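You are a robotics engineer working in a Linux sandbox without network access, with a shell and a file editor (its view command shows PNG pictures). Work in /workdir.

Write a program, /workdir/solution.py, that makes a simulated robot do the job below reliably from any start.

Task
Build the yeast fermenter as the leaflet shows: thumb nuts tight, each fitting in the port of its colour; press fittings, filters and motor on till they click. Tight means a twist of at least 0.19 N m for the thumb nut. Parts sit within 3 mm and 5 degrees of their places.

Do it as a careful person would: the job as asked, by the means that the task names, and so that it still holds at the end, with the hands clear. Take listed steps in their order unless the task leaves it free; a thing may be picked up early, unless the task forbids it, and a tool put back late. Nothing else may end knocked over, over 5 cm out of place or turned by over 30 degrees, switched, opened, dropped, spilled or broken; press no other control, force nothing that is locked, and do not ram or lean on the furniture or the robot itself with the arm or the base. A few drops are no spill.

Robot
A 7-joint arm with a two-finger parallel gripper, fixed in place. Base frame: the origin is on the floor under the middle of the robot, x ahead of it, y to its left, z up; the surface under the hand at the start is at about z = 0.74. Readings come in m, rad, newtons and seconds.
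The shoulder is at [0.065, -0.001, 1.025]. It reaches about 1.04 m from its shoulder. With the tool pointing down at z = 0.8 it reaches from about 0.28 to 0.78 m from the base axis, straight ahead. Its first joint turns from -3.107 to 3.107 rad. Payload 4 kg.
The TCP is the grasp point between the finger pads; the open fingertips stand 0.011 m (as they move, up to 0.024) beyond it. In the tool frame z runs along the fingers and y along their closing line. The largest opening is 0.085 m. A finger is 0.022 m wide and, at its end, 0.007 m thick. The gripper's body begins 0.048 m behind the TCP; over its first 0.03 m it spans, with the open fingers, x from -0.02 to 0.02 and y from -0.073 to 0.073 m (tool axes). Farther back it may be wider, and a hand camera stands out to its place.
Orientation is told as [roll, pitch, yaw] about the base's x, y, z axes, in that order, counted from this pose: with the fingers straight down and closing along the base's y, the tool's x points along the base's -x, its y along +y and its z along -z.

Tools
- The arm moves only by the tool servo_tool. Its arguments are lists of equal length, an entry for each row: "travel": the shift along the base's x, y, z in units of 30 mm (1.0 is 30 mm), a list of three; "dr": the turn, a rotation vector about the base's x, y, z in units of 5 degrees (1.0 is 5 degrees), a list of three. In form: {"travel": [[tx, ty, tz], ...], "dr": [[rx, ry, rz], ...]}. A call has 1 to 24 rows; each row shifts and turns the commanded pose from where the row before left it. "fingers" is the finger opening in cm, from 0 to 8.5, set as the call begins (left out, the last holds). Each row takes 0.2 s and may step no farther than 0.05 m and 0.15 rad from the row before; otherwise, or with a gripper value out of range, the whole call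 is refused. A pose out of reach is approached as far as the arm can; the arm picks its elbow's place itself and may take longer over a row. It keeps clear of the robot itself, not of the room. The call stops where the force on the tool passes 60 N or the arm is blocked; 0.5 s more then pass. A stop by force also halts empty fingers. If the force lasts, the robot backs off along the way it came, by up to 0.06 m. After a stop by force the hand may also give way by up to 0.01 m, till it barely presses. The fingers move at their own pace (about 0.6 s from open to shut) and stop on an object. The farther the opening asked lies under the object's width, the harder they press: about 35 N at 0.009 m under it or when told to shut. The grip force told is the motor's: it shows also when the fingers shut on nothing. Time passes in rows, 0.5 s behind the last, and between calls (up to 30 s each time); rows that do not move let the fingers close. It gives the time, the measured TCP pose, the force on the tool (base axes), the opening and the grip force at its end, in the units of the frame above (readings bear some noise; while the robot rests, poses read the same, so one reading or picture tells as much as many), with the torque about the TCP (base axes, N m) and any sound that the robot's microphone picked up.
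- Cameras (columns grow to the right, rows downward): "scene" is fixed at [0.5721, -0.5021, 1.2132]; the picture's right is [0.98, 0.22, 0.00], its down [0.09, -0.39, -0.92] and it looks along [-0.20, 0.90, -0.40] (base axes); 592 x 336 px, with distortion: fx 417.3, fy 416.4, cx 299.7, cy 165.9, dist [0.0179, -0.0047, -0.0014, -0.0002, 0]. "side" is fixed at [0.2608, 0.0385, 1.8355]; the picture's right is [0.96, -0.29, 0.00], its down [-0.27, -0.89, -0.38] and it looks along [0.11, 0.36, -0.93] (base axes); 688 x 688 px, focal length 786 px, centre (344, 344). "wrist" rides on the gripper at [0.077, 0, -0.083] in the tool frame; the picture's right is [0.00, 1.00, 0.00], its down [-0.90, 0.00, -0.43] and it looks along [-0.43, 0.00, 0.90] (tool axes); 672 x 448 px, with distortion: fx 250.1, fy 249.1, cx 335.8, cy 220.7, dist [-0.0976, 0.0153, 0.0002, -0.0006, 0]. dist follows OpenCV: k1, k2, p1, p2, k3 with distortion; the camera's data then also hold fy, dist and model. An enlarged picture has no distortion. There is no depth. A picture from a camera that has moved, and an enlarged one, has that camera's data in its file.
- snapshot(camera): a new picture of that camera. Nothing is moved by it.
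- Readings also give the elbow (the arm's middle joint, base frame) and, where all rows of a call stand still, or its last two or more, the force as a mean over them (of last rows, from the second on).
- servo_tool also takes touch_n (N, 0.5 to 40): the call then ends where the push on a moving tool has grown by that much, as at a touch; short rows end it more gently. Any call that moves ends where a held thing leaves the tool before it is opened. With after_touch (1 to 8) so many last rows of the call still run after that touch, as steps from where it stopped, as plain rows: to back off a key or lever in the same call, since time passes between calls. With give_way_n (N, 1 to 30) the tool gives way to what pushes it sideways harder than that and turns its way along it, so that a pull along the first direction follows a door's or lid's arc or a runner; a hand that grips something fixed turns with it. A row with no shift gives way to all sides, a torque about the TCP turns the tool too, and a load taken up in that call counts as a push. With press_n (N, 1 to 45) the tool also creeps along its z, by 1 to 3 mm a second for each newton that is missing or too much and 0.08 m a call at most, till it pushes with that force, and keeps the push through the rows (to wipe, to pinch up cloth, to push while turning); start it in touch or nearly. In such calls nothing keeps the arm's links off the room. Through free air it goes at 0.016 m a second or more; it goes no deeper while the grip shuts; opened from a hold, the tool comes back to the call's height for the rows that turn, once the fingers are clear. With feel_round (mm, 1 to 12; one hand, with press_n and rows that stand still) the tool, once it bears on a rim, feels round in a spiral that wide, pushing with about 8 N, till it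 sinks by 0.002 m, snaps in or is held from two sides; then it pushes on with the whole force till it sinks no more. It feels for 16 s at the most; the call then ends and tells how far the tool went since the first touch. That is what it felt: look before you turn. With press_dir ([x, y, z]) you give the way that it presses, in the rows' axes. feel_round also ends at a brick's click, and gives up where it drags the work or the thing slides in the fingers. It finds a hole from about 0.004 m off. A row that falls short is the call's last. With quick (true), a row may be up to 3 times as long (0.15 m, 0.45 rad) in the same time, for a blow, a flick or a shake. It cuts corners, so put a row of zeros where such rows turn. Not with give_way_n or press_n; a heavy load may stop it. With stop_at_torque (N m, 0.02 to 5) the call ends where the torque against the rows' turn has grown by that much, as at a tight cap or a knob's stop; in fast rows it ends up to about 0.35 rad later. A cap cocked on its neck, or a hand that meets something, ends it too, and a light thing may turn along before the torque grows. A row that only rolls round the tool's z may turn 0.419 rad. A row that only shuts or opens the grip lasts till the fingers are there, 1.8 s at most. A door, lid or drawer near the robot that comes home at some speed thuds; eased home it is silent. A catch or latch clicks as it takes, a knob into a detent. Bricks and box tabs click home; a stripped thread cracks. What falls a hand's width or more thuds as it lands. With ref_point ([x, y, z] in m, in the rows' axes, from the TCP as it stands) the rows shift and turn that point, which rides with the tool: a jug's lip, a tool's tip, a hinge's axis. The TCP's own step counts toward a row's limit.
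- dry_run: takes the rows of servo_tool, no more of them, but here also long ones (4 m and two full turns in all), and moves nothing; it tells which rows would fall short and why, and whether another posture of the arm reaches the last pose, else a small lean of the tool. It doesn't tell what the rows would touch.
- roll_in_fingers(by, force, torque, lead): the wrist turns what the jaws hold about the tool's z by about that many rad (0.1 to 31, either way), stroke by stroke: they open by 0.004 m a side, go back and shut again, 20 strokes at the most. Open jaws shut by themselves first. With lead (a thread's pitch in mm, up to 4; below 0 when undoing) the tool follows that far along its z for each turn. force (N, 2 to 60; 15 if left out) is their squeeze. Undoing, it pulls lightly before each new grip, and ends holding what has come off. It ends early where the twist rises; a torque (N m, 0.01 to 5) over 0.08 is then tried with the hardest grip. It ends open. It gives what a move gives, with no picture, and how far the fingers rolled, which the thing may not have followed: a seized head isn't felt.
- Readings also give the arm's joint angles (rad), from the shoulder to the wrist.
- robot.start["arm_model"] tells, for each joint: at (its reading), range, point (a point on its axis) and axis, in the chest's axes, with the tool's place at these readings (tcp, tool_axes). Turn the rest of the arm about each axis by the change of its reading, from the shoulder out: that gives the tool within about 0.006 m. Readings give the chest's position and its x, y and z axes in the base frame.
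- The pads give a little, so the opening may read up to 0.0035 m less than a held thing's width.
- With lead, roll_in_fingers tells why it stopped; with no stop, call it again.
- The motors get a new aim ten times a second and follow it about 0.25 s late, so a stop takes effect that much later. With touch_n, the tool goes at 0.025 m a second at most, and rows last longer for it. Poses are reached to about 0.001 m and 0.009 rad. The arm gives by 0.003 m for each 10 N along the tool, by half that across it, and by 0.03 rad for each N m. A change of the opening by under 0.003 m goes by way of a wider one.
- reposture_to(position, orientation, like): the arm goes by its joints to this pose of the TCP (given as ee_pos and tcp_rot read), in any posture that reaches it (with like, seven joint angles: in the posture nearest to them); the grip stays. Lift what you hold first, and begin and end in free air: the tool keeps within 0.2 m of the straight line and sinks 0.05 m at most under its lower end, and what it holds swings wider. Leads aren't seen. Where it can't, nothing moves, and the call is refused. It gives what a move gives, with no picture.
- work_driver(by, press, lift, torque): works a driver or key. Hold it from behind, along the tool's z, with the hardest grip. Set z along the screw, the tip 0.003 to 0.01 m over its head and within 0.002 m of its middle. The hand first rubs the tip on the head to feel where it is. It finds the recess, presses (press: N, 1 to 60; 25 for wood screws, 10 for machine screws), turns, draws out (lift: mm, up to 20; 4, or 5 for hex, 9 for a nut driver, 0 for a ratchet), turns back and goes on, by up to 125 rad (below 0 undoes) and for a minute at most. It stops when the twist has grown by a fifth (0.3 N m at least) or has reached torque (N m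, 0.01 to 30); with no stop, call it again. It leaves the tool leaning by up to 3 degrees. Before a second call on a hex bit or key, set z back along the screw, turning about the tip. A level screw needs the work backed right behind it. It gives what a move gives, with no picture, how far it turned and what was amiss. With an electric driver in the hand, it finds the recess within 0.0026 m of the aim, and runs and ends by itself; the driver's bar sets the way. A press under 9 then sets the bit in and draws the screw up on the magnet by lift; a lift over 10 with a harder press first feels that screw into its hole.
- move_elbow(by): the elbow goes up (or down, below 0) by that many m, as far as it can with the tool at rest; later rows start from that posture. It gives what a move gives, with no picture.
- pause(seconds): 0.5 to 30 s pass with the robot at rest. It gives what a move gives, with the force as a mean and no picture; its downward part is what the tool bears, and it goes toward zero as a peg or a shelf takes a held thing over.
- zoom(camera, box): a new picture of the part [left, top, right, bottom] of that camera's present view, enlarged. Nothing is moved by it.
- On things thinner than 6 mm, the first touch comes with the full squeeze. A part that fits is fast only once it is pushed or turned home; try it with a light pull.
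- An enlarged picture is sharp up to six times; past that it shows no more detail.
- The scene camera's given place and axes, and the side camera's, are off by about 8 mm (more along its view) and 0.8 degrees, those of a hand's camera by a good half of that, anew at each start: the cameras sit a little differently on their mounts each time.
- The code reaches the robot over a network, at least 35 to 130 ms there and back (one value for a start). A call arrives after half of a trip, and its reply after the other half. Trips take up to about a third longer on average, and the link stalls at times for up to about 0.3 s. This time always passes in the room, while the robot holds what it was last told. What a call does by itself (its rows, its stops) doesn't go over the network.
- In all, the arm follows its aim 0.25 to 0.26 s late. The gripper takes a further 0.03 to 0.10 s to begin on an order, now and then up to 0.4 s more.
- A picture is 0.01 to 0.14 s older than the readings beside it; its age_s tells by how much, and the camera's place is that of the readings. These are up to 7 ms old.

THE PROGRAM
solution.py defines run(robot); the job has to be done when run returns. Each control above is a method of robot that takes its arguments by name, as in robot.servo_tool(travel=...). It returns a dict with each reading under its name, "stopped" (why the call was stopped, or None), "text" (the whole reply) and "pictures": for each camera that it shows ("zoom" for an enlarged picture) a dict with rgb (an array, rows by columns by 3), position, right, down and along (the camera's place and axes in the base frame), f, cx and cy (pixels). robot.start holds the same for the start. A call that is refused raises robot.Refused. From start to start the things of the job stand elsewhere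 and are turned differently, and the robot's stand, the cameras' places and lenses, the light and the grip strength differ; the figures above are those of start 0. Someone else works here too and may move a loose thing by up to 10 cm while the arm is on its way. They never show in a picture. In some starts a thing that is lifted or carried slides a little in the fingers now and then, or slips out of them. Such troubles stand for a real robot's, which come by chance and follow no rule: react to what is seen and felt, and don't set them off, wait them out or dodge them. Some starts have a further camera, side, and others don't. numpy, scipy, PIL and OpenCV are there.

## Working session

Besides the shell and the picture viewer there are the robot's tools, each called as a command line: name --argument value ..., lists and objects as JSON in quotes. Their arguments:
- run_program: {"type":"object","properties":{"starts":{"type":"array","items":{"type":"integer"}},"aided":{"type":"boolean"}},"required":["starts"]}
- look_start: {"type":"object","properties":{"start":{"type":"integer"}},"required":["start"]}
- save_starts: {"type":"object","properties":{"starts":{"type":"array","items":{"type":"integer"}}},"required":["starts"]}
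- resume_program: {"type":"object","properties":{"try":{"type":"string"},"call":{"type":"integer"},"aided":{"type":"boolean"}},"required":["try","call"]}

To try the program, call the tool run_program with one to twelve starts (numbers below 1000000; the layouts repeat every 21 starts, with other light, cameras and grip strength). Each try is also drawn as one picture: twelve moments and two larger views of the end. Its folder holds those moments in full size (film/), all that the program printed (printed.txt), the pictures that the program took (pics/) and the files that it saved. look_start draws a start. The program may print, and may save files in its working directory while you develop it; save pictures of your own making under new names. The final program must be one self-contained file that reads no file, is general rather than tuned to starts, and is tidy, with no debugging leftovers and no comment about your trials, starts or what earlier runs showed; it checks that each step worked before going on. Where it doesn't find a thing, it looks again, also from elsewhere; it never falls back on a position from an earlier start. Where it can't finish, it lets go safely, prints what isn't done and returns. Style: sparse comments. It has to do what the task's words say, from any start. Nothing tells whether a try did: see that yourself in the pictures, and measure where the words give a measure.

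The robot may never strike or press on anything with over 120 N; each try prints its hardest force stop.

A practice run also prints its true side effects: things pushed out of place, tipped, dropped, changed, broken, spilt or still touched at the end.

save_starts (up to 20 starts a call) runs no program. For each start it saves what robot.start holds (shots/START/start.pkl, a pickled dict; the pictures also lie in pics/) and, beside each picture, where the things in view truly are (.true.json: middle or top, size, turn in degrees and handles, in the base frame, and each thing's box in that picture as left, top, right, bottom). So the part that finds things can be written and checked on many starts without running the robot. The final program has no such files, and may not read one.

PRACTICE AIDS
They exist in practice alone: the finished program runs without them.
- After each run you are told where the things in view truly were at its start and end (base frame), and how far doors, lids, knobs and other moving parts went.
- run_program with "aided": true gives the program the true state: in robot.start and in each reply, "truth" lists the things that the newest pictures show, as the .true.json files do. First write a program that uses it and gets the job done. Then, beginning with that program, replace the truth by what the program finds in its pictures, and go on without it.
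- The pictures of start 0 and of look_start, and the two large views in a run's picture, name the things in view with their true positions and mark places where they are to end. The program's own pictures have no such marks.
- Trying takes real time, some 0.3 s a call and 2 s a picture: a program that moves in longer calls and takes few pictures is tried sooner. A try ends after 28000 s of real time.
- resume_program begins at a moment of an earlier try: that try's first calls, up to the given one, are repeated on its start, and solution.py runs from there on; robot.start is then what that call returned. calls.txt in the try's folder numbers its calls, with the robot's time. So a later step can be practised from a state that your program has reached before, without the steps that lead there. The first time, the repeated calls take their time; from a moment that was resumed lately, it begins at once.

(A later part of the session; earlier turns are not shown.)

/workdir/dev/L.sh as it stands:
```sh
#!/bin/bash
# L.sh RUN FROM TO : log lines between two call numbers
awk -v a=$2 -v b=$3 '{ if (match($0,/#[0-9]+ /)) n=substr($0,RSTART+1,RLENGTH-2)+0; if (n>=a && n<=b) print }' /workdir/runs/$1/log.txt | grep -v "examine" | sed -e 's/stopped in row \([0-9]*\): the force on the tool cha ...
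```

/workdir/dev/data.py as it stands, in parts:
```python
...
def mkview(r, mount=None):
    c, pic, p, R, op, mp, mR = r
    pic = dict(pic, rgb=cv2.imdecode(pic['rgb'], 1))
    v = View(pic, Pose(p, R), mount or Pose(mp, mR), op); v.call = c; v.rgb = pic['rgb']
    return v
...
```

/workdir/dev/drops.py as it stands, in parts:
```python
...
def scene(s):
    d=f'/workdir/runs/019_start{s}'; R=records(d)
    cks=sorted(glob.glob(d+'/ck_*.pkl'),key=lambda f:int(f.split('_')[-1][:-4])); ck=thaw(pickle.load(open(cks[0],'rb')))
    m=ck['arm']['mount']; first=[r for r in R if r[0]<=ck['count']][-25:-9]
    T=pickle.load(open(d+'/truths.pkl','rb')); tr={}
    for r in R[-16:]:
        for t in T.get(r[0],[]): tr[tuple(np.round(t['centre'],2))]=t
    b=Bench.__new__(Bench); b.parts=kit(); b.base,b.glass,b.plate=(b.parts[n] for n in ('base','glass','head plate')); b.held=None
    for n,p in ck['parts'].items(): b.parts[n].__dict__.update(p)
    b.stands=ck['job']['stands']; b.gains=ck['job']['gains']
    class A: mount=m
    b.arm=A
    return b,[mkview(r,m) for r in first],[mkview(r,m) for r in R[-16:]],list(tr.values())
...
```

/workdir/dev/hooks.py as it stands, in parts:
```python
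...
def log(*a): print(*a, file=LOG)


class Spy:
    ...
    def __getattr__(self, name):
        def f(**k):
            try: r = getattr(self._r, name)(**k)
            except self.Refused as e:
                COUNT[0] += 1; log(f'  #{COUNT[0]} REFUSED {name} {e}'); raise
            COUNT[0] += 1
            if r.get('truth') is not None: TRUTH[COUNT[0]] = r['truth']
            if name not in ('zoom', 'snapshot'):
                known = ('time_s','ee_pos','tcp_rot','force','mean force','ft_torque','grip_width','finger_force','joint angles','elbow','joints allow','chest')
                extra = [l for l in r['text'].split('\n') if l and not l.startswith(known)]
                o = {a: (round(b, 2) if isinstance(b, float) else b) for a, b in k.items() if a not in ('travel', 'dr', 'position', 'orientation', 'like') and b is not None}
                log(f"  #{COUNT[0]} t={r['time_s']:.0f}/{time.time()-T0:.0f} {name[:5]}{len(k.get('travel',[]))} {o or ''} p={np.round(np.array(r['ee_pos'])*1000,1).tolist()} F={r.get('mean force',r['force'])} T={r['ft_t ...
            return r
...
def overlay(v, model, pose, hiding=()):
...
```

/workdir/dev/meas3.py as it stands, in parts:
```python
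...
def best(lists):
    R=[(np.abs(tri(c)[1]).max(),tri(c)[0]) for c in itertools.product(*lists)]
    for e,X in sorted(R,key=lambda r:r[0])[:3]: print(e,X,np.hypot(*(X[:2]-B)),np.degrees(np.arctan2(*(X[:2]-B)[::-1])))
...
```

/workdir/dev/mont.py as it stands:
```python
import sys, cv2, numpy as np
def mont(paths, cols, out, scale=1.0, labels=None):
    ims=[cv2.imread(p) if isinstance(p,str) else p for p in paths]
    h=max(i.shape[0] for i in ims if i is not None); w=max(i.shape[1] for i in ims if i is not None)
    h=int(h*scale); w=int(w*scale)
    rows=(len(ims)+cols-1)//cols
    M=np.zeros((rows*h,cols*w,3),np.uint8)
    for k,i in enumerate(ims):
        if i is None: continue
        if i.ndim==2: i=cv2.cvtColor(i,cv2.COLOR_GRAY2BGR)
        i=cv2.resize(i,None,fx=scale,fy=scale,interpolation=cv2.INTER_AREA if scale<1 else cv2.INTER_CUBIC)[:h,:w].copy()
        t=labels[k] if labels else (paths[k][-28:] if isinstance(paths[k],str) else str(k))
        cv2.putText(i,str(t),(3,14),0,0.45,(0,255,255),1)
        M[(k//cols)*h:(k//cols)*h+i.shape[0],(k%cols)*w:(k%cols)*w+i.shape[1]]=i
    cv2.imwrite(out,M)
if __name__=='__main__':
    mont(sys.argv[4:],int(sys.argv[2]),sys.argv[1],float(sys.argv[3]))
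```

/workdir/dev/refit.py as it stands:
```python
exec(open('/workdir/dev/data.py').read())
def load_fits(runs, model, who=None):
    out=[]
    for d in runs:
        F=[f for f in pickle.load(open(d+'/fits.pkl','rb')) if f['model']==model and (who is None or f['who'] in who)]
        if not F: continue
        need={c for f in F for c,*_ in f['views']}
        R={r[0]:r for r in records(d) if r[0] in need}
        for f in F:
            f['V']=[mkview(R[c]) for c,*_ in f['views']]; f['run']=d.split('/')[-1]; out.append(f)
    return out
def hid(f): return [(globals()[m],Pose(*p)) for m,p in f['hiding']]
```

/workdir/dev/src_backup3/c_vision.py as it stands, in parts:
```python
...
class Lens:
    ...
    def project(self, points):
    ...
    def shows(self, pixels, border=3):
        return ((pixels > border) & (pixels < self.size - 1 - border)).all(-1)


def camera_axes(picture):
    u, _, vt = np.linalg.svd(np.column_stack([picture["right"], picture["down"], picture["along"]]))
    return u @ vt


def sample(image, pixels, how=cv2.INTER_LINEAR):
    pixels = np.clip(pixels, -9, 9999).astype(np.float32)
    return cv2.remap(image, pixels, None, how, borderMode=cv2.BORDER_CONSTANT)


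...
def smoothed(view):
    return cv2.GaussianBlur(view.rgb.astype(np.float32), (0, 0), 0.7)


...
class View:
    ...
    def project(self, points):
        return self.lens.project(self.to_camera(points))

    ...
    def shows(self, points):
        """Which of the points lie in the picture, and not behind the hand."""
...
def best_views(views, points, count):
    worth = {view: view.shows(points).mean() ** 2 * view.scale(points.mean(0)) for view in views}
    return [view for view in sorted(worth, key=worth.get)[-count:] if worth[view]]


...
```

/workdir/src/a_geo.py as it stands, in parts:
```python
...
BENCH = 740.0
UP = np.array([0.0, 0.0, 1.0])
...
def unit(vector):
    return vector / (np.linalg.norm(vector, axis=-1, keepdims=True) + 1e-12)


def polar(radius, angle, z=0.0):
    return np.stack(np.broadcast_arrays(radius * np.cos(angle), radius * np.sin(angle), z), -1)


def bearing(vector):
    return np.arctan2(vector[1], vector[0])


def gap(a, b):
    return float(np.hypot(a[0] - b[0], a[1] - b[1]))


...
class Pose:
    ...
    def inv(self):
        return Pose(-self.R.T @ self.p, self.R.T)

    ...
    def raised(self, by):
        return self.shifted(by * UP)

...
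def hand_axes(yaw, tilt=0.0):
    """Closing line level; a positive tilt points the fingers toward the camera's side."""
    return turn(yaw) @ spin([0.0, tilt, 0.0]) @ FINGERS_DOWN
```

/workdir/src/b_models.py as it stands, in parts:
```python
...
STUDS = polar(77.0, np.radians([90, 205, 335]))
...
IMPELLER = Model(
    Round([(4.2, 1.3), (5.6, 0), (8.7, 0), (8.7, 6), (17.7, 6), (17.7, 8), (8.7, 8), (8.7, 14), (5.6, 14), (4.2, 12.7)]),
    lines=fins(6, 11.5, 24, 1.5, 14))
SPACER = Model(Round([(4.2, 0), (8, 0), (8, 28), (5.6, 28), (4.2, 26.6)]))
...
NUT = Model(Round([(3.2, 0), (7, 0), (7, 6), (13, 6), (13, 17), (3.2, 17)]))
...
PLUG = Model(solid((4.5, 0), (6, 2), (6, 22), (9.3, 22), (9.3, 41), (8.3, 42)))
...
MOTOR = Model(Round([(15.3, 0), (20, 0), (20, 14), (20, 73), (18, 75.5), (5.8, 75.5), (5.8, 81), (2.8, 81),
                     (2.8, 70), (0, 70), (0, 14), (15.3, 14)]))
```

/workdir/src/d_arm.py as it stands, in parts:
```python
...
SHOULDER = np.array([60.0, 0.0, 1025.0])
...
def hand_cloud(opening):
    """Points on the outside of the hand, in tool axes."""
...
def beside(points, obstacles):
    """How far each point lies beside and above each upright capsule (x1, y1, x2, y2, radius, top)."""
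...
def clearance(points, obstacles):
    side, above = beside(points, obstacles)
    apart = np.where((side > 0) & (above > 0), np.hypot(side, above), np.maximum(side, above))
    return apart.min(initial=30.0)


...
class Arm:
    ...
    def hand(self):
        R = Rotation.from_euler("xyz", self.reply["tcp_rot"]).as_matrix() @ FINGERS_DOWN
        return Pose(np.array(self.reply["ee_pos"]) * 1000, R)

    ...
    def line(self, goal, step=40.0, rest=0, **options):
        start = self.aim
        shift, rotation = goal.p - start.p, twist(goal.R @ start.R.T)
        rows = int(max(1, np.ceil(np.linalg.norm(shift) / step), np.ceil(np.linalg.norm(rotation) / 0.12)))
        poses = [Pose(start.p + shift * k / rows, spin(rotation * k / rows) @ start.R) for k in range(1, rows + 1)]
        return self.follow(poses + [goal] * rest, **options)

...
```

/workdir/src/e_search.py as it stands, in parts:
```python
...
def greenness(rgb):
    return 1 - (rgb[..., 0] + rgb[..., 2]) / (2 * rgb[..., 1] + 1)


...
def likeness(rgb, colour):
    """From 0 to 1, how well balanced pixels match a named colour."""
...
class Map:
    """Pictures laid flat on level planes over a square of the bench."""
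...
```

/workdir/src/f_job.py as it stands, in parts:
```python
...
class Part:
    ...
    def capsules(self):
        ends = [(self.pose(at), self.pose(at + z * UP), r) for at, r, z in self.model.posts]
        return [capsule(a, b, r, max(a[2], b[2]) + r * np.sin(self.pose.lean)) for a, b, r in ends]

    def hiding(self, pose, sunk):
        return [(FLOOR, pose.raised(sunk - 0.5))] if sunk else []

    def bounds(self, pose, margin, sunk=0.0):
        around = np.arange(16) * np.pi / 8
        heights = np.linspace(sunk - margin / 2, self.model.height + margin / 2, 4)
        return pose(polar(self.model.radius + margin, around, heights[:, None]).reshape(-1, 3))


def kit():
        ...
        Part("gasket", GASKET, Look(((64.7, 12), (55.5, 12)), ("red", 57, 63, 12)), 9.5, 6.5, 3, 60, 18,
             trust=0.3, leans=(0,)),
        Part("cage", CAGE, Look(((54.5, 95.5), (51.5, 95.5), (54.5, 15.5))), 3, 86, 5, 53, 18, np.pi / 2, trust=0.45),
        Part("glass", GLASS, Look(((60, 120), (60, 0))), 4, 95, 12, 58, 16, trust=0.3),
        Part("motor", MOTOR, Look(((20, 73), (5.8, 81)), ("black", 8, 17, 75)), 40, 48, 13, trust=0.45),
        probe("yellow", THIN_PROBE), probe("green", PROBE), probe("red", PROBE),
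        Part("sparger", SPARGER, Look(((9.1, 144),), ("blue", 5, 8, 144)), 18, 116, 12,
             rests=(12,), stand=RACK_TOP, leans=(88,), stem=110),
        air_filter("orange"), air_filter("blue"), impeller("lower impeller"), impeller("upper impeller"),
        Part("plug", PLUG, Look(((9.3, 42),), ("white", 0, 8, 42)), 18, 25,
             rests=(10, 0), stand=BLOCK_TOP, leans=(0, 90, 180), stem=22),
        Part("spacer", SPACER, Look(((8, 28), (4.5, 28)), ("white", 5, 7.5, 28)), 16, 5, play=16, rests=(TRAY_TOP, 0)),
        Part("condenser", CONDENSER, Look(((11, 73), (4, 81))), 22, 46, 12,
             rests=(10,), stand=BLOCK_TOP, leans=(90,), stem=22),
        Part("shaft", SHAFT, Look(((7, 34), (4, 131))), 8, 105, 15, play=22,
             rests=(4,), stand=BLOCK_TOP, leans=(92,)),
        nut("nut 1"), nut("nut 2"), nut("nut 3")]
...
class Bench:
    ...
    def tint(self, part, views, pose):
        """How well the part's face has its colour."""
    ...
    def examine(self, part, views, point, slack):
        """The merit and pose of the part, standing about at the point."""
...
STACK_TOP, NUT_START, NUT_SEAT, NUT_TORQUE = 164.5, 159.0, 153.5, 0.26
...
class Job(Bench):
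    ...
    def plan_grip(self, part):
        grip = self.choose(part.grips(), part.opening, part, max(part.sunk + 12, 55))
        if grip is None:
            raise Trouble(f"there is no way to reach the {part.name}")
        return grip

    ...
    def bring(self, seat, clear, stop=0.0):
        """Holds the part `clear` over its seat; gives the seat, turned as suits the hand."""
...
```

```bash
cd /workdir; cat > dev/t5.py <<'E'
exec(open('/workdir/dev/data.py').read())
def thaw(x):
    if isinstance(x, tuple) and len(x) == 3 and isinstance(x[0], str) and x[0] == 'POSE': return Pose(x[1], x[2])
    if isinstance(x, dict): return {k: thaw(v) for k, v in x.items()}
    return x
class R_:
    Refused=Exception
    def __init__(s,st): s.start=st
def load(path):
    s = thaw(pickle.load(open(path, 'rb')))
    job = Job(R_(dict(s['reply'], pictures=pickle.load(open('/workdir/shots/0/start.pkl', 'rb'))['pictures'])))
    job.__dict__.update(s['job']); job.arm.__dict__.update(s['arm'])
    for n, p in s['parts'].items(): job.parts[n].__dict__.update(p)
    return job
E
cat > /tmp/t.py <<'E'
exec(open('/workdir/dev/t5.py').read())
job=load('/workdir/runs/022_start6/ck_91.pkl'); part=job.parts['upper impeller']
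part.pose=Pose([303.89,267.5,748],part.pose.R)
g=job.plan_grip(part); job.held=part; job.in_hand=g.inv()@part.pose
arm=job.arm; arm.aim=g.raised(15); arm.reply['joint angles'][6]=-0.2; arm.reply['grip_width']=0.048
seat=Pose([*job.base.pose.p[:2],BENCH+105.5],job.base.pose.R)
rows=[]
def follow(poses,*a,**k): rows.extend(poses)
arm.follow=follow
try: job.bring(seat,STACK_TOP+14-105.5)
except Exception as e: print(repr(e)[:80])
studs=job.base.pose(STUDS); print(studs)
for r in rows:
    print(r.p, round(np.degrees(r.yaw)), 'clear %.1f'%clearance(r(hand_cloud(48)),job.base.capsules()), 'stud top in tool', r.inv()(studs[1]+161*UP))
E
python3 /tmp/t.py; ls runs/022_start6/pics | sed -n 60,70p | tr '\n' ' '
```

```text
AttributeError("'R_' object has no attribute 'zoom'")
[[400.91 485.73 740.  ]
 [274.15 457.43 740.  ]
 [372.99 358.88 740.  ]]
[303.89 267.5  797.25] -144 clear 12.7 stud top in tool [  86.81 -171.52 -103.75]
[307.58 281.67 805.73] -143 clear -0.6 stud top in tool [  77.81 -161.1   -95.27]
[312.8  301.71 807.57] -142 clear -2.2 stud top in tool [  64.63 -146.85  -93.43]
[317.02 317.91 813.39] -141 clear 0.3 stud top in tool [  53.58 -135.77  -87.61]
[318.67 324.22 832.39] -141 clear -0.1 stud top in tool [  49.19 -131.56  -68.61]
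[322.57 339.18 842.29] -140 clear 7.5 stud top in tool [  38.57 -121.82  -58.71]
[323.34 342.14 863.43] -140 clear 26.2 stud top in tool [  36.43 -119.93  -37.57]
[324.   344.68 884.62] -140 clear 25.2 stud top in tool [  34.59 -118.32  -16.38]
[324.51 346.63 905.89] -140 clear 30.0 stud top in tool [  33.17 -117.1     4.89]
[325.02 348.58 927.15] -140 clear 29.9 stud top in tool [  31.75 -115.88   26.15]
[328.45 361.75 936.57] -139 clear 23.5 stud top in tool [  22.02 -107.79   35.57]
[333.61 381.55 939.73] -138 clear 20.5 stud top in tool [  7.01 -96.14  38.73]
[338.97 402.13 940.07] -137 clear 28.7 stud top in tool [ -9.06 -84.72  39.07]
[344.35 422.8  940.07] -135 clear 30.0 stud top in tool [-25.67 -73.95  39.07]
[346.54 431.2  942.07] -135 clear 30.0 stud top in tool [-32.54 -69.79  41.07]
[346.54 431.2  942.07] -135 clear 30.0 stud top in tool [-32.54 -69.79  41.07]
[346.54 431.2  942.07] -135 clear 30.0 stud top in tool [-32.54 -69.79  41.07]
[346.54 431.2  942.07] -135 clear 30.0 stud top in tool [-32.54 -69.79  41.07]
057_zoom.png 060_zoom.json 060_zoom.png 068_zoom.json 068_zoom.png 074_zoom.json 074_zoom.png 076_zoom.json 076_zoom.png 085_zoom.json 085_zoom.png 
```

```bash
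cd /workdir; dev/L.sh 022_start2 600 603 220 | tail -8; dev/L.sh 022_start4 735 737 220 | tail -5; echo; dev/L.sh 022_start2 118 126 230 | tail -14
```

```text
  #601 servo3  p=[469.7,252.3,891.4] F=[-0.8,-0.8,0.7] T=[0.02,-0.02,-0.03] w=85.1/0 j3,7=0.5,-1.5  [stops so far: 5,the hardest at 68 N]
  #602 servo24  p=[431.9,247.5,889.8] F=[0.4,0.7,0.0] T=[0.02,0.04,-0.01] w=85.1/0 j3,7=2.1,-3.1  [out of reach,approached as far as the arm can: row 19 (row 19: joint 6,7 at its end (1 is at the shoulder); short by 0.00
  #603 REFUSED servo_tool row 1 steps farther than a row can; nothing moved
TROUBLE servo_tool was refused: row 1 steps farther than a row can; nothing moved
== 735 orange filter
 choose orange filter roll=-0.1 tilt=0 room=13.3 reach=143
  #736 servo5  p=[435.1,64.4,1275.7] F=[0.3,0.1,0.1] T=[-0.03,0.0,0.0] w=30.9/0 j3,7=0.0,0.0  [out of reach,approached as far as the arm can: row 2 (row 2: joint 6 at its end (1 is at the shoulder); short by 0.03 m and 0
  #737 REFUSED servo_tool row 1 steps farther than a row can; nothing moved
TROUBLE servo_tool was refused: row 1 steps farther than a row can; nothing moved

  #119 servo24  p=[295.7,344.4,789.9] F=[0.9,5.0,0.5] T=[-0.47,0.03,0.14] w=7.8/32 j3,7=0.3,-0.6  
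  #120 servo7  p=[288.4,314.2,788.6] F=[7.72,14.61,0.27] T=[-1.57,0.78,1.03] w=7.8/32 j3,7=0.5,-0.9  
  #121 servo12 touch_n: 3 p=[288.9,314.4,788.5] F=[0.0,1.2,-1.2] T=[-0.07,0.05,0.07] w=7.8/32 j3,7=0.5,-0.9 TOUCH2 
  #122 servo1 fingers: 3.0 p=[288.9,314.3,788.5] F=[0.24,0.41,-0.29] T=[-0.03,-0.01,0.01] w=30.5/0 j3,7=0.5,-0.9  
  #123 servo5  p=[290.1,316.7,830.0] F=[0.13,-0.22,0.48] T=[-0.01,0.03,0.0] w=30.5/0 j3,7=0.5,-1.0  
 set_down None
 recover shaft False
 choose shaft roll=1.7 tilt=58 room=19.7 reach=142
  #124 servo24 fingers: 3.0 p=[313.1,279.7,810.6] F=[0.5,-0.7,-1.0] T=[0.05,-0.01,-0.01] w=26.8/0 j3,7=-0.2,-0.1 stopped in row 20: the force on the tool passed its limit at 60 N (the readings are from a [stops so far: 1,the harde
TROUBLE the arm stopped on its way: stopped in row 20: the force on the tool passed its limit at 60 N (the readings are from after the stop); the commanded pose is now the measured one
  #125 servo4 fingers: 3.0 p=[312.3,279.3,810.1] F=[-2.05,-0.7,0.67] T=[0.03,-0.02,-0.01] w=29.2/0 j3,7=-0.2,-0.1  [stops so far: 1,the hardest at 60 N]
  #126 servo3  p=[319.7,244.1,844.9] F=[0.6,0.4,0.0] T=[0.03,-0.01,-0.01] w=29.7/0 j3,7=-0.1,-0.3  [stops so far: 1,the hardest at 60 N]
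 recover shaft False
 choose shaft roll=1.7 tilt=58 room=19.7 reach=142
```

```bash
cd /workdir; for d in runs/01[2-9]_* runs/02*; do [ -f $d/log.txt ] || continue; awk -v d=${d#runs/} '/^==/{step=$3" "$4; n++} /^  #/ && /left the tool/ && !/forced/{match($0,/p=\[[^]]*\]/); out=out" | "step" "substr($0,RSTART+2,RLENGTH-2)} END{print d, "steps="n, out}' $d/log.txt; done | sed 's/\.[0-9]//g' | cut -c1-200
```

```text
012_start0 steps=1 
012_start12 steps=1 
012_start2 steps=1 
012_start4 steps=1 
012_start6 steps=1 
012_start9 steps=1 
013_start2 steps=8 
014_start2 steps= 
015_start2 steps=5 
016_start6 steps=7 
017_start6 steps= 
018_start1 steps=22  | gasket  [328, 445, 952]
018_start11 steps=22  | head plate [255, 432, 958] | head plate [219, 444, 808]
018_start13 steps=22 
018_start14 steps=4  | spacer  [438, -212, 948]
018_start3 steps=7  | cage  [61, 651, 1033]
018_start5 steps=17 
018_start7 steps=21  | blue filter [237, -414, 1049]
018_start9 steps=9  | gasket  [314, 436, 950] | head plate [390, 258, 944]
019_start10 steps=3  | stock  [166, 709, 987]
019_start2 steps=3 
019_start4 steps=3 
019_start8 steps=3 
020_start1 steps=13 
020_start5 steps=13 
021_start4 steps=15 
022_start0 steps=13  | nut 2 [364, 308, 897]
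022_start1 steps=12  | gasket  [484, 276, 794] | head plate [397, 211, 886] | nut 3 [463, -68, 872]
022_start12 steps=12 
022_start2 steps=6 
022_start3 steps=12 
022_start4 steps=21 
022_start6 steps=9 
022_start7 steps=21 
022_start8 steps=21 
022_start9 steps=9 
```

```bash
cd /workdir; python3 dev/story.py 022_start4 plug 8 | cut -c1-300; n=$(grep -n "met something" runs/022_start8/log.txt | head -1 | cut -d: -f1); sed -n $((n-6)),$((n))p runs/022_start8/log.txt | cut -c1-170;  n=$(grep -n "met something" runs/022_start9/log.txt | head -1 | cut -d: -f1); sed -n $((n-6)),$((n))p runs/022_start9/log.txt | cut -c1-170; n=$(grep -n "missed" runs/022_start7/log.txt | head -1 | cut -d: -f1); sed -n $((n-6)),$((n))p runs/022_start7/log.txt | cut -c1-170
```

```text
434 plug :: i-479:0.12 | i-487:0.19 | i-494:0.85 | i-501:0.57 | i-508:0.00 | i-515:0.56 | i-524:0.10 | i-530:0.00 ...FAILED
  #197 t=394/715 servo21 {'fingers': 4.15} p=[633.1, -2.7, 811.2] F=[0.15, 0.14, -0.19] T=[-0.02, -0.02, -0.01] w=41.5/0 j3,7=-0.2,1.4  
  fit@198 measure NUT 0.71 at=[632.32  -2.61 740.  ] d=[-0.06  0.19  0.  ] r=[0. 0. 0.] err=[-0.68  0.39  0.5 ] ttilt=0
 choose nut 3 roll=1.6 tilt=0 room=13.6 reach=152
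  #199 t=396/719 servo3  p=[632.9, -2.7, 869.7] F=[0.2, -0.3, 0.7] T=[0.0, -0.02, 0.01] w=41.5/0 j3,7=-0.3,1.4  
  #200 t=398/720 servo6 {'fingers': 4.15} p=[632.5, -2.3, 784.7] F=[0.18, 0.24, -0.11] T=[-0.04, -0.02, 0.01] w=41.5/0 j3,7=-0.2,1.4  
  #201 t=401/726 servo12 {'touch_n': 8} p=[632.2, -2.2, 774.3] F=[0.1, -1.0, 0.5] T=[0.17, 0.06, 0.07] w=41.5/0 j3,7=-0.2,1.4 stopped in row 12: the force on the tool cha
TROUBLE the fingers met something on their way to the nut 3
  fit@639 measure IMPELLER 0.81 at=[415.32 -46.92 740.  ] d=[ 0.12 -0.69  0.  ] r=[ 0.    0.   -0.02] err=[ 0.32 -0.92  0.  ] ttilt=0
  fit@639 measure IMPELLER 0.81 at=[415.32 -46.92 740.  ] d=[-0.  0.  0.] r=[ 0.  0. -0.] err=[ 0.32 -0.92  0.  ] ttilt=0
 choose upper impeller roll=-1.6 tilt=0 room=4.2 reach=107
  #640 t=1154/1976 servo2  p=[417.8, -49.4, 809.8] F=[0.1, -0.5, 0.3] T=[0.02, -0.03, 0.01] w=62.3/0 j3,7=0.3,-1.0  
  #641 t=1156/1978 servo7 {'fingers': 6.2} p=[413.7, -48.5, 779.9] F=[0.04, 0.03, -0.25] T=[-0.02, 0.02, 0.01] w=62.3/0 j3,7=0.3,-1.1  
  #642 t=1160/1982 servo12 {'touch_n': 8} p=[416.0, -47.9, 770.5] F=[-1.0, 0.4, 4.1] T=[0.01, -0.1, -0.02] w=62.8/1 j3,7=0.3,-1.1 stopped in row 12: the force on the tool
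TROUBLE the fingers met something on their way to the upper impeller
  #709 t=1378/2406 servo15 {'fingers': 4.2} p=[-116.4, -579.6, 864.8] F=[-0.2, -0.1, -0.1] T=[0.02, -0.01, 0.01] w=42.6/0 j3,7=-1.9,3.1  ['out of reach, approached as far
  #710 t=1380/2407 move_0 {'by': 0.3} p=[-116.6, -579.4, 864.8] F=[-0.6, 0.3, -0.3] T=[-0.01, -0.04, -0.01] w=42.6/0 j3,7=-1.9,3.1  ['out of reach, approached as far as t
  #711 t=1380/2408 servo12  p=[-116.5, -579.2, 863.9] F=[0.0, 0.9, 0.9] T=[-0.01, 0.02, 0.01] w=42.6/0 j3,7=-1.9,3.1  ['out of reach, approached as far as the arm can: ro
  #712 t=1384/2410 servo12 {'touch_n': 8} p=[-92.8, -596.1, 842.8] F=[0.1, 0.6, -0.2] T=[0.0, 0.04, 0.01] w=42.6/0 j3,7=-1.9,3.0  ['hardest press of base, trunk or arm so
  #713 t=1385/2412 servo1 {'fingers': 0.0} p=[-92.8, -596.0, 842.7] F=[0.03, 0.21, -0.29] T=[0.0, -0.01, 0.01] w=0.0/23 j3,7=-1.9,3.0  ['hardest press of base, trunk or a
  #714 t=1386/2413 servo1 {'fingers': 4.2} p=[-92.8, -596.1, 842.8] F=[-0.08, 0.0, -0.17] T=[-0.02, 0.02, -0.03] w=42.3/0 j3,7=-1.9,3.0  ['hardest press of base, trunk or
TROUBLE the fingers missed the orange filter
```

```bash
cd /workdir; cat > /tmp/t.py <<'E'
exec(open('/workdir/dev/t5.py').read())
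ims=[]
for run in ('022_start8','022_start4'):
    d='/workdir/runs/'+run
    ck=sorted(glob.glob(d+'/ck_*.pkl'),key=lambda s:int(s.split('_')[-1][:-4]))[1]
    job=load(ck); calls=[c for _,c in job.first_map[1]]
    V=[]
    with open(d+'/views.pkl','rb') as f:
        while len(V)<len(calls):
            r=pickle.load(f)
            if r[0] in calls: V.append(mkview(r,job.arm.mount))
    P=job.parts
    for names,z in ((("red probe","sparger","green probe","yellow probe"),122),(("red probe","sparger","green probe","yellow probe"),5),(("shaft","plug"),32),(("lower impeller","blue filter","spacer","orange filter","upper impeller"),8)):
        pts=np.array([P[n].pose.p for n in names]); c=pts.mean(0); a,b=max(product(pts,pts),key=lambda e:gap(*e)); ax=unit((b-a)*[1,1,0]); ay=np.cross(UP,ax)
        s=np.arange(-135,135,0.5); t=np.arange(-75,75,0.5)
        G=c*[1,1,0]+(BENCH+z)*UP+s[None,:,None]*ax+t[:,None,None]*ay
        v=min([v for v in V if v.shows(G[::20,::20].reshape(-1,3)).mean()>0.75] or V,key=lambda v:gap(v.camera.p,c))
        im=(255*(sample(v.rgb,v.project(G))/255.)**0.6).astype(np.uint8)[...,::-1].copy()
        side,above=beside(G.reshape(-1,3),[o for o in job.stands if o[5]>BENCH+z-2])
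        m=(side.min(1)<0).reshape(G.shape[:2]).astype(np.uint8)
        cv2.drawContours(im,cv2.findContours(m,cv2.RETR_LIST,cv2.CHAIN_APPROX_NONE)[0],-1,(0,255,255),1)
        for k in range(-130,131,10): cv2.line(im,(int((k+135)*2),0),(int((k+135)*2),6 if k%50 else 14),(255,255,255),1)
        for k in range(-70,71,10): cv2.line(im,(0,int((k+75)*2)),(6 if k%50 else 14,int((k+75)*2)),(255,255,255),1)
        ims.append(im); print(run,z,[ (n[:6],round((P[n].pose.p-c)@ax),round((P[n].pose.p-c)@ay)) for n in names], 'nut' if z!=122 else ((np.array([632,-2,0])-c)@ax,(np.array([632,-2,0])-c)@ay))
cv2.imwrite('/tmp/m.jpg',np.vstack([np.hstack([ims[i],ims[i+4]]) for i in range(4)]))
E
python3 /tmp/t.py
```

```text
022_start8 122 [('red pr', -75, 0), ('sparge', 75, 0), ('green ', -25, 0), ('yellow', 25, 0)] (np.float64(-152.7312264687118), np.float64(-61.1437465023651))
022_start8 5 [('red pr', -75, 0), ('sparge', 75, 0), ('green ', -25, 0), ('yellow', 25, 0)] nut
022_start8 32 [('shaft', -55, 0), ('plug', 55, 0)] nut
022_start8 8 [('lower ', 49, 0), ('blue f', -56, 0), ('spacer', -11, 0), ('orange', -111, 0), ('upper ', 129, 0)] nut
022_start4 122 [('red pr', -75, 0), ('sparge', 75, 0), ('green ', -25, 0), ('yellow', 25, 0)] (np.float64(42.937076614926305), np.float64(-184.01937108549606))
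022_start4 5 [('red pr', -75, 0), ('sparge', 75, 0), ('green ', -25, 0), ('yellow', 25, 0)] nut
022_start4 32 [('shaft', -264, 0), ('plug', 264, 0)] nut
022_start4 8 [('lower ', 49, 0), ('blue f', -56, 0), ('spacer', -11, 0), ('orange', -111, 0), ('upper ', 129, 0)] nut
```

View /tmp/m.jpg

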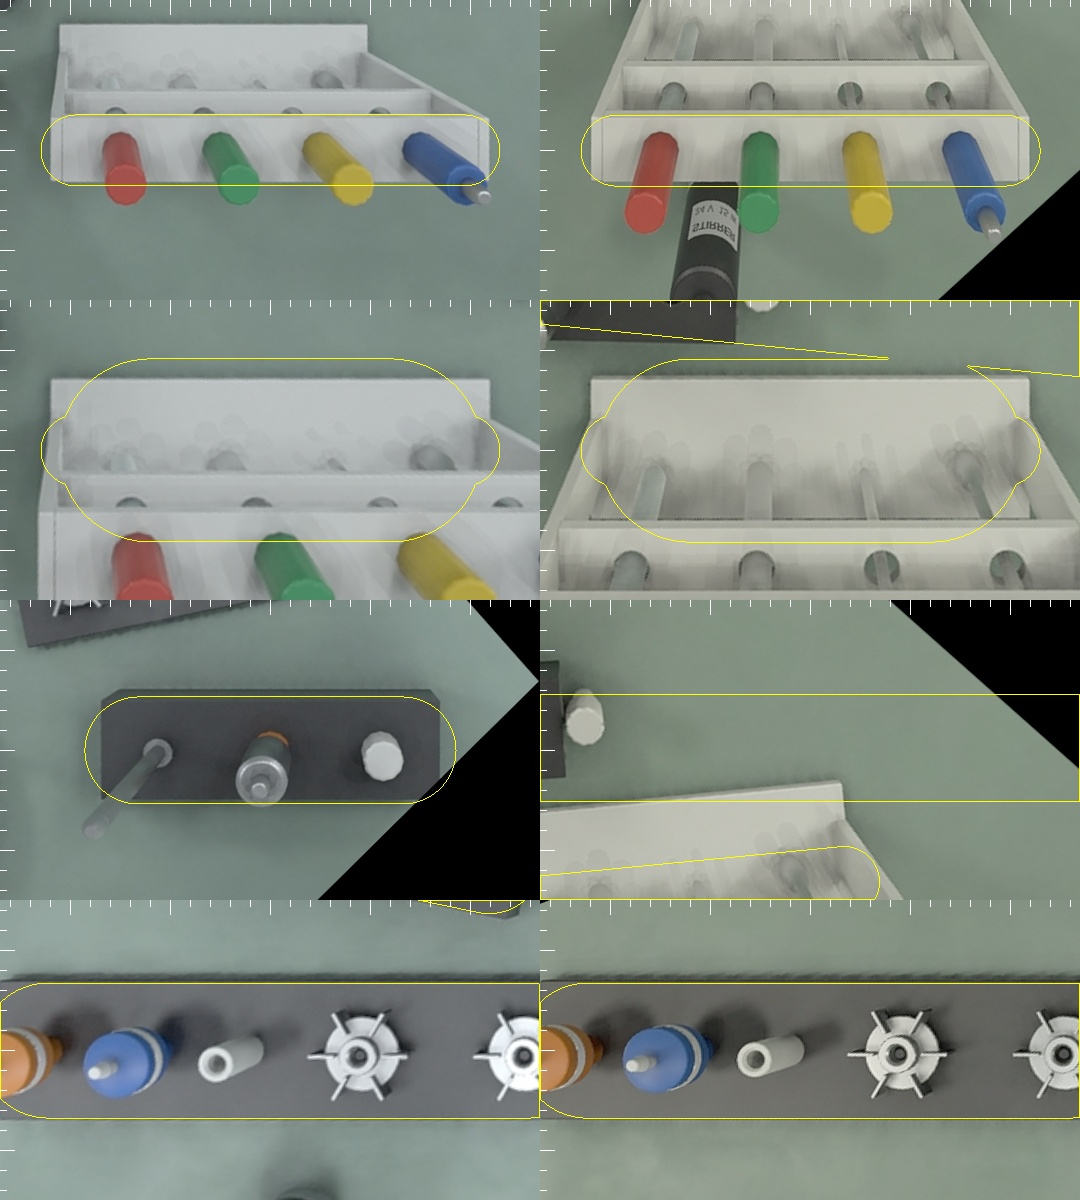

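```bash
cd /workdir; grep -n "plug" runs/022_start4/log.txt | head -5 | cut -c1-150; grep -B8 "find plug" runs/022_start4/log.txt | grep "fit@" | head -4 | cut -c1-170; cat > /tmp/t.py <<'E'
exec(open('/workdir/dev/t5.py').read())
d='/workdir/runs/022_start8'
job=load(sorted(glob.glob(d+'/ck_*.pkl'),key=lambda s:int(s.split('_')[-1][:-4]))[1]); P=job.parts
a,b=P['red probe'].pose.p,P['sparger'].pose.p; ax=unit((b-a)*[1,1,0]); ay=np.cross(UP,ax); c=(a+b)/2*[1,1,0]
p=np.array([632.2,-2.2,774.3]); 
for roll in (1.4,1.6):
  h=Pose(p,hand_axes(roll-np.pi+bearing(p-SHOULDER)))
  print([h.inv()(c+sx*110*ax+sy*16*ay+862*UP).round() for sx in(-1,1) for sy in (-1,1)], h.inv()(a+134*UP).round())
import json
ims=[]
for s in (0,3,5,7):
  st=pickle.load(open(f'shots/{s}/start.pkl','rb')); arm=Arm(R_(st))
  for cam in ('scene',):
    pic=st['pictures'][cam]; C=Pose(np.array(pic['position'])*1000,camera_axes(pic)).inv(); L=Lens(pic)
    uv=L.project(C(arm.hand(hand_cloud(85)))); m=L.project(C(arm.hand(np.array([[25,0,-70.]]))))[0]
    r=np.ptp(uv,axis=0).max()*0.4; K=260/r
    M=np.array([[K,0,260-K*m[0]],[0,K,260-K*m[1]]]); im=cv2.warpAffine((255*(pic['rgb']/255.)**0.55).astype(np.uint8)[...,::-1],M,(520,520),flags=cv2.INTER_CUBIC)
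    for u in uv@M[:,:2].T+M[:,2]: cv2.circle(im,tuple(int(x) for x in u),1,(0,255,255),-1)
    ims.append(im)
cv2.imwrite('/tmp/m.jpg',np.vstack([np.hstack(ims[:2]),np.hstack(ims[2:])]))
E
python3 /tmp/t.py
```

```text
52: examine plug 1.03 [ 943.57 -123.66  750.  ]
53: examine plug 0.60 [558.57  -9.91 750.  ]
54: examine plug 0.83 [ 951.07 -122.41  750.  ]
55: examine plug 0.56 [739.82 173.84 750.  ]
56: examine plug 0.38 [411.07 716.34 750.  ]
[array([-45.,  42., -88.]), array([-47.,  74., -88.]), array([-265.,   30.,  -88.]), array([-267.,   62.,  -88.])] [ -81.   56. -122.]
[array([-53.,  33., -88.]), array([-61.,  63., -88.]), array([-265.,  -24.,  -88.]), array([-273.,    7.,  -88.])] [ -91.   39. -122.]
```

View /tmp/m.jpg

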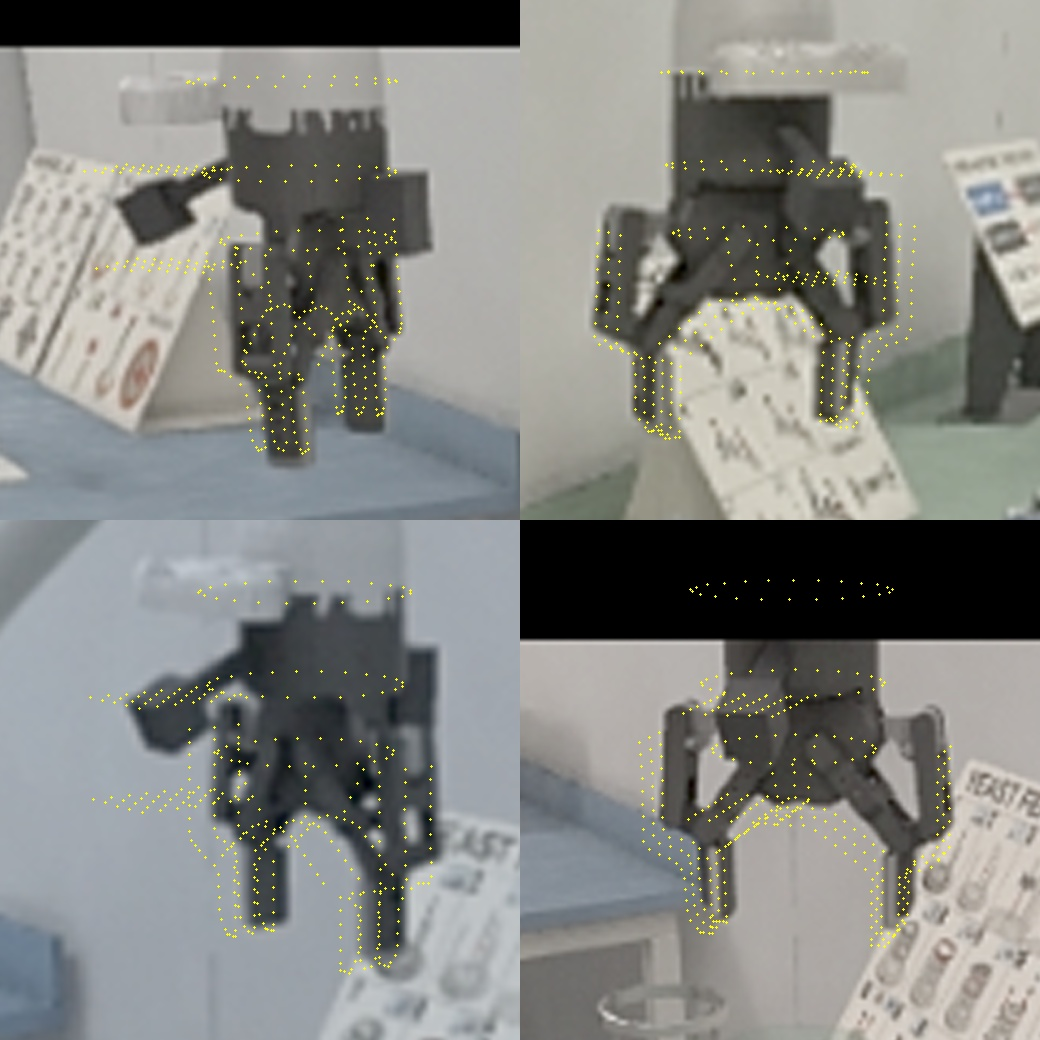

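```bash
cd /workdir; cat > /tmp/t.py <<'E'
exec(open('/workdir/dev/t5.py').read())
import re
for d in sorted(glob.glob('/workdir/runs/02[012]_*')):
    L=open(d+'/log.txt').read().split('== ')
    if len(L)<3 or 'finding' not in L[1][:30]: continue
    ex=re.findall(r' examine (.*?) (\d\.\d\d) ',L[1]); best={}
    for n,m in ex: best[n]=max(best.get(n,0),float(m))
    print(d[-11:],' '.join(f'{n[:3]}{n[-1]}={m:.2f}' for n,m in best.items() if m<1.2))
d='/workdir/runs/022_start4'
job=load(sorted(glob.glob(d+'/ck_*.pkl'),key=lambda s:int(s.split('_')[-1][:-4]))[1]); calls=[c for _,c in job.first_map[1]]
V=[]
with open(d+'/views.pkl','rb') as f:
    while len(V)<len(calls):
        r=pickle.load(f)
        if r[0] in calls: V.append(mkview(r,job.arm.mount))
P=job.parts; p=P['plug']; pt=2*P['condenser'].pose.p-P['shaft'].pose.p; pt[2]=750; print(pt,P['condenser'].pose.p,P['shaft'].pose.p)
m,pose=job.examine(p,V,pt,3.0); print(m,pose.p)
vs=best_views(V,p.bounds(Pose(pt),0,22),3); ims=[]
for v in vs:
    u=v.project(pose([0,0,30.])).astype(int); im=overlay(v,PLUG,pose,p.hiding(pose,22)); ims.append(cv2.resize(cv2.getRectSubPix(im,(90,90),tuple(map(float,u))),None,fx=3.5,fy=3.5))
print(job.tint(p,vs,pose))
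cv2.imwrite('/tmp/m.jpg',np.hstack(ims))
E
python3 /tmp/t.py
```

```text
/020_start1 
/020_start5 
/022_start0 
/022_start1 
022_start12 
/022_start2 uppr=1.19
/022_start3 
/022_start4 plug=1.03
/022_start6 
/022_start7 
/022_start8 
/022_start9 
[625.31 141.46 750.  ] [586.65 180.7  750.  ] [548.   219.94 744.  ]
0.10551782087846236 [622.44 144.66 750.  ]
0.0
```

View /tmp/m.jpg

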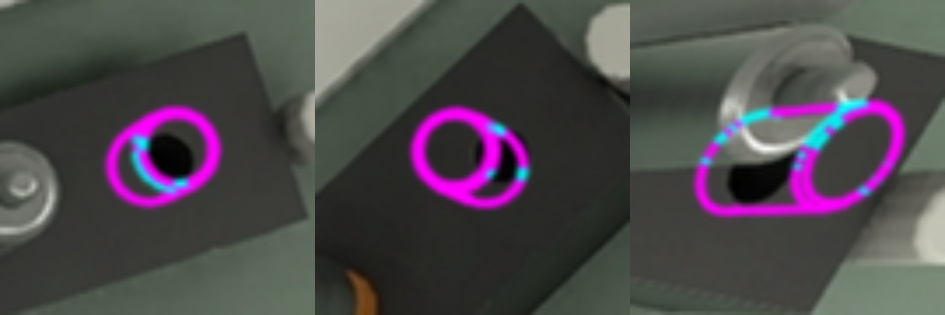

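```bash
cd /workdir; sed -n 52,66p runs/022_start4/log.txt | cut -c1-100; cat >> /tmp/t.py <<'E'
T=pickle.load(open(d+'/truths.pkl','rb'))
job.gains=job.first_map[2]; chart=Map(V,job.middle,600,job.gains)
ims=[]
for v in V:
    q=np.array([[665,130,765.]])
    if v.shows(q)[0]:
        ims.append(cv2.putText(cv2.resize(cv2.getRectSubPix((255*(v.rgb/255.)**0.8).astype(np.uint8)[...,::-1],(160,160),tuple(map(float,v.project(q)[0]))),None,fx=1.6,fy=1.6),str(v.call),(5,20),0,0.7,(0,255,255)))
cv2.imwrite('/tmp/m.jpg',np.hstack(ims[:5]))
E
python3 /tmp/t.py | tail -1
```

```text
 examine plug 1.03 [ 943.57 -123.66  750.  ]
 examine plug 0.60 [558.57  -9.91 750.  ]
 examine plug 0.83 [ 951.07 -122.41  750.  ]
 examine plug 0.56 [739.82 173.84 750.  ]
 examine plug 0.38 [411.07 716.34 750.  ]
 examine plug 0.35 [248.57 305.09 750.  ]
 examine plug 0.95 [651.07 110.09 740.  ]
 examine plug 0.70 [561.07  -9.91 740.  ]
 examine plug 0.47 [751.07 170.09 740.  ]
 examine plug 0.81 [ 956.07 -133.66  740.  ]
 find plug (True, (array([ 946.33, -127.  ,  750.  ]), 0))
 examine spacer 1.52 [561.07  -9.91 748.  ]
 find spacer (True, (array([562.  ,  -9.88, 748.  ]), 0))
 examine condenser 1.49 [587.32 180.09 750.  ]
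 find condenser (True, (array([586.65, 180.7 , 750.  ]), 0))
0.0
```

View /tmp/m.jpg

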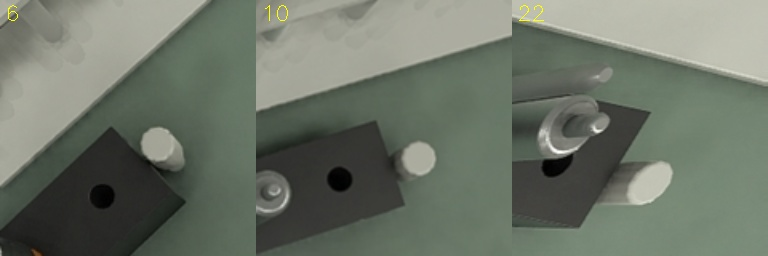

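```bash
cd /workdir; cat > /tmp/t.py <<'E'
exec(open('/workdir/dev/refit.py').read())
import json
runs=sorted(glob.glob('runs/022_*'))
for model,(r,z) in dict(NUT=(8.25,17),IMPELLER=(14.5,8),SPACER=(6.9,28),MOTOR=(14.7,75)).items():
    out=[]
    for d in runs:
        s=pickle.load(open(sorted(glob.glob(d+'/ck_*.pkl'),key=lambda s:int(s.split('_')[-1][:-4]))[1],'rb')); g=s['job']['gains']; seen=set()
        for f in load_fits([d],model,('measure',)):
            if f['share']<0.55 or f['V'][0].call in seen: continue
            v=f['V'][0]; seen.add(v.call); P=Pose(*f['pose'])(polar(r,np.arange(16)*np.pi/8,z)); P=P[v.shows(P)]
            if len(P)<4: continue
            rgb=sample(smoothed(v),v.project(P)[None])*g; h,sa,va=cv2.split(cv2.cvtColor(np.float32(rgb),cv2.COLOR_RGB2HSV))
            out.append((np.median(va),np.median(va*sa),np.median(greenness(rgb)),likeness(np.float32(rgb),'black' if model in('NUT','MOTOR') else 'white').mean(),f['share']))
    print(model,len(out),'value,chroma,green,like,share'); print(np.percentile(out,[0,5,25,50,75,95,100],axis=0).T)
E
python3 /tmp/t.py; ls runs/022_start0/insp* runs/022_start1/insp* runs/022_start3/insp* | tr '\n' ' '; python3 dev/mont.py /tmp/m.jpg 1 0.5 runs/022_start0/insp_226.jpg runs/022_start1/insp_701.jpg runs/022_start3/insp_313.jpg
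```

```text
NUT 46 value,chroma,green,like,share
[[27.49 33.53 35.93 45.   52.55 64.29 72.07]
 [ 0.69  0.85  1.15  1.66  2.13  3.01  3.31]
 [ 0.02  0.03  0.04  0.04  0.05  0.05  0.06]
 [ 0.89  0.99  1.    1.    1.    1.    1.  ]
 [ 0.55  0.6   0.65  0.69  0.71  0.74  0.76]]
IMPELLER 60 value,chroma,green,like,share
[[ 56.58  59.66  69.29  84.08 128.24 178.21 218.94]
 [  2.54   3.08   3.57   4.39   5.67   9.17  11.2 ]
 [  0.02   0.03   0.04   0.05   0.05   0.06   0.06]
 [  0.1    0.19   0.31   0.53   0.7    0.77   0.81]
 [  0.76   0.78   0.8    0.82   0.84   0.86   0.87]]
SPACER 19 value,chroma,green,like,share
[[112.36 118.27 135.72 171.45 185.6  196.26 208.69]
 [  7.78   8.41   9.8   11.15  13.69  15.36  15.45]
 [  0.04   0.04   0.05   0.05   0.06   0.06   0.06]
 [  0.54   0.64   0.72   0.81   0.94   1.     1.  ]
 [  0.83   0.84   0.86   0.9    0.91   0.94   0.94]]
MOTOR 0 value,chroma,green,like,share
runs/022_start1/insp_175.jpg runs/022_start1/insp_414.jpg runs/022_start1/insp_454.jpg runs/022_start1/insp_514.jpg runs/022_start1/insp_574.jpg runs/022_start3/insp_104.jpg runs/022_start3/insp_228.jpg runs/022_start3/insp_460.jpg Traceback (most recent call last):
  File "/tmp/t.py", line 14, in <module>
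    print(model,len(out),'value,chroma,green,like,share'); print(np.percentile(out,[0,5,25,50,75,95,100],axis=0).T)
                                                                 ~~~~~~~~~~~~~^^^^^^^^^^^^^^^^^^^^^^^^^^^^^^^^^^
    return _quantile_unchecked(
        a, q, axis, out, overwrite_input, method, keepdims, weights)
    return _ureduce(a,
                    func=_quantile_ureduce_func,
    ...<5 lines>...
                    overwrite_input=overwrite_input,
                    method=method)
    r = func(a, **kwargs)
    result = _quantile(arr,
                       quantiles=q,
    ...<2 lines>...
                       out=out,
                       weights=wgt)
    slices_having_nans = np.isnan(arr[-1, ...])
                                  ~~~^^^^^^^^^
IndexError: index -1 is out of bounds for axis 0 with size 0
ls: cannot access 'runs/022_start0/insp*': No such file or directory
[ WARN:0@0.014] global loadsave.cpp:275 findDecoder imread_('runs/022_start0/insp_226.jpg'): can't open/read file: check file path/integrity
[ WARN:0@0.014] global loadsave.cpp:275 findDecoder imread_('runs/022_start1/insp_701.jpg'): can't open/read file: check file path/integrity
[ WARN:0@0.014] global loadsave.cpp:275 findDecoder imread_('runs/022_start3/insp_313.jpg'): can't open/read file: check file path/integrity
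Traceback (most recent call last):
  File "/workdir/dev/mont.py", line 17, in <module>
    mont(sys.argv[4:],int(sys.argv[2]),sys.argv[1],float(sys.argv[3]))
    ~~~~^^^^^^^^^^^^^^^^^^^^^^^^^^^^^^^^^^^^^^^^^^^^^^^^^^^^^^^^^^^^^^
  File "/workdir/dev/mont.py", line 4, in mont
    h=max(i.shape[0] for i in ims if i is not None); w=max(i.shape[1] for i in ims if i is not None)
ValueError: max() iterable argument is empty
```

View /tmp/m.jpg

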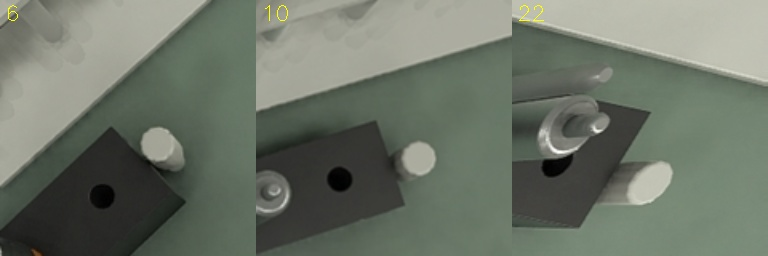

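```bash
cd /workdir; grep -h "inspect nut" runs/022_start[013]/log.txt | sed 's/  */ /g' | awk '/err=\[ ?-?[0-9]\.[0-9]* +-?[0-9]\./' | cut -c1-170 | head -8; python3 dev/mont.py /tmp/m.jpg 1 0.55 runs/022_start0/nope_226.jpg runs/022_start1/nope_701.jpg runs/022_start3/nope_313.jpg
```

```text
 inspect nut 2 @226 [354. 323.] False merit=1.14/0.71 [353.7 323.29 734.35] lean=1 az=-9 err=[-0.11 0.26 -5.15] ttilt=180
 inspect nut 1 @574 [361. 112.] True merit=1.52/0.68 [361.2 111.64 740. ] lean=0 az=-0 err=[0.2 0.64 0.5 ] ttilt=0
 inspect nut 3 @701 [375. 122.] False merit=1.04/0.67 [371.75 120.7 733.49] lean=0 az=67 err=[-0.23 -0.26 -6.01] ttilt=180
 inspect nut 2 @313 [304. 336.] False merit=0.97/0.49 [304.54 335.59 740.65] lean=1 az=107 err=[-0.5 -0.27 1.15] ttilt=0
 inspect nut 2 @322 [304. 336.] False merit=0.81/0.45 [304.45 335.67 740.24] lean=1 az=57 err=[-0.46 -0.19 0.74] ttilt=0
 inspect nut 3 @453 [305. 336.] False merit=0.74/0.41 [304.76 336.57 740.89] lean=2 az=-105 err=[-0.32 0.28 1.38] ttilt=0
 inspect nut 3 @460 [332. 333.] True merit=1.26/0.57 [304.73 336.16 740. ] lean=0 az=-0 err=[-0.27 0.16 0.5 ] ttilt=0
```

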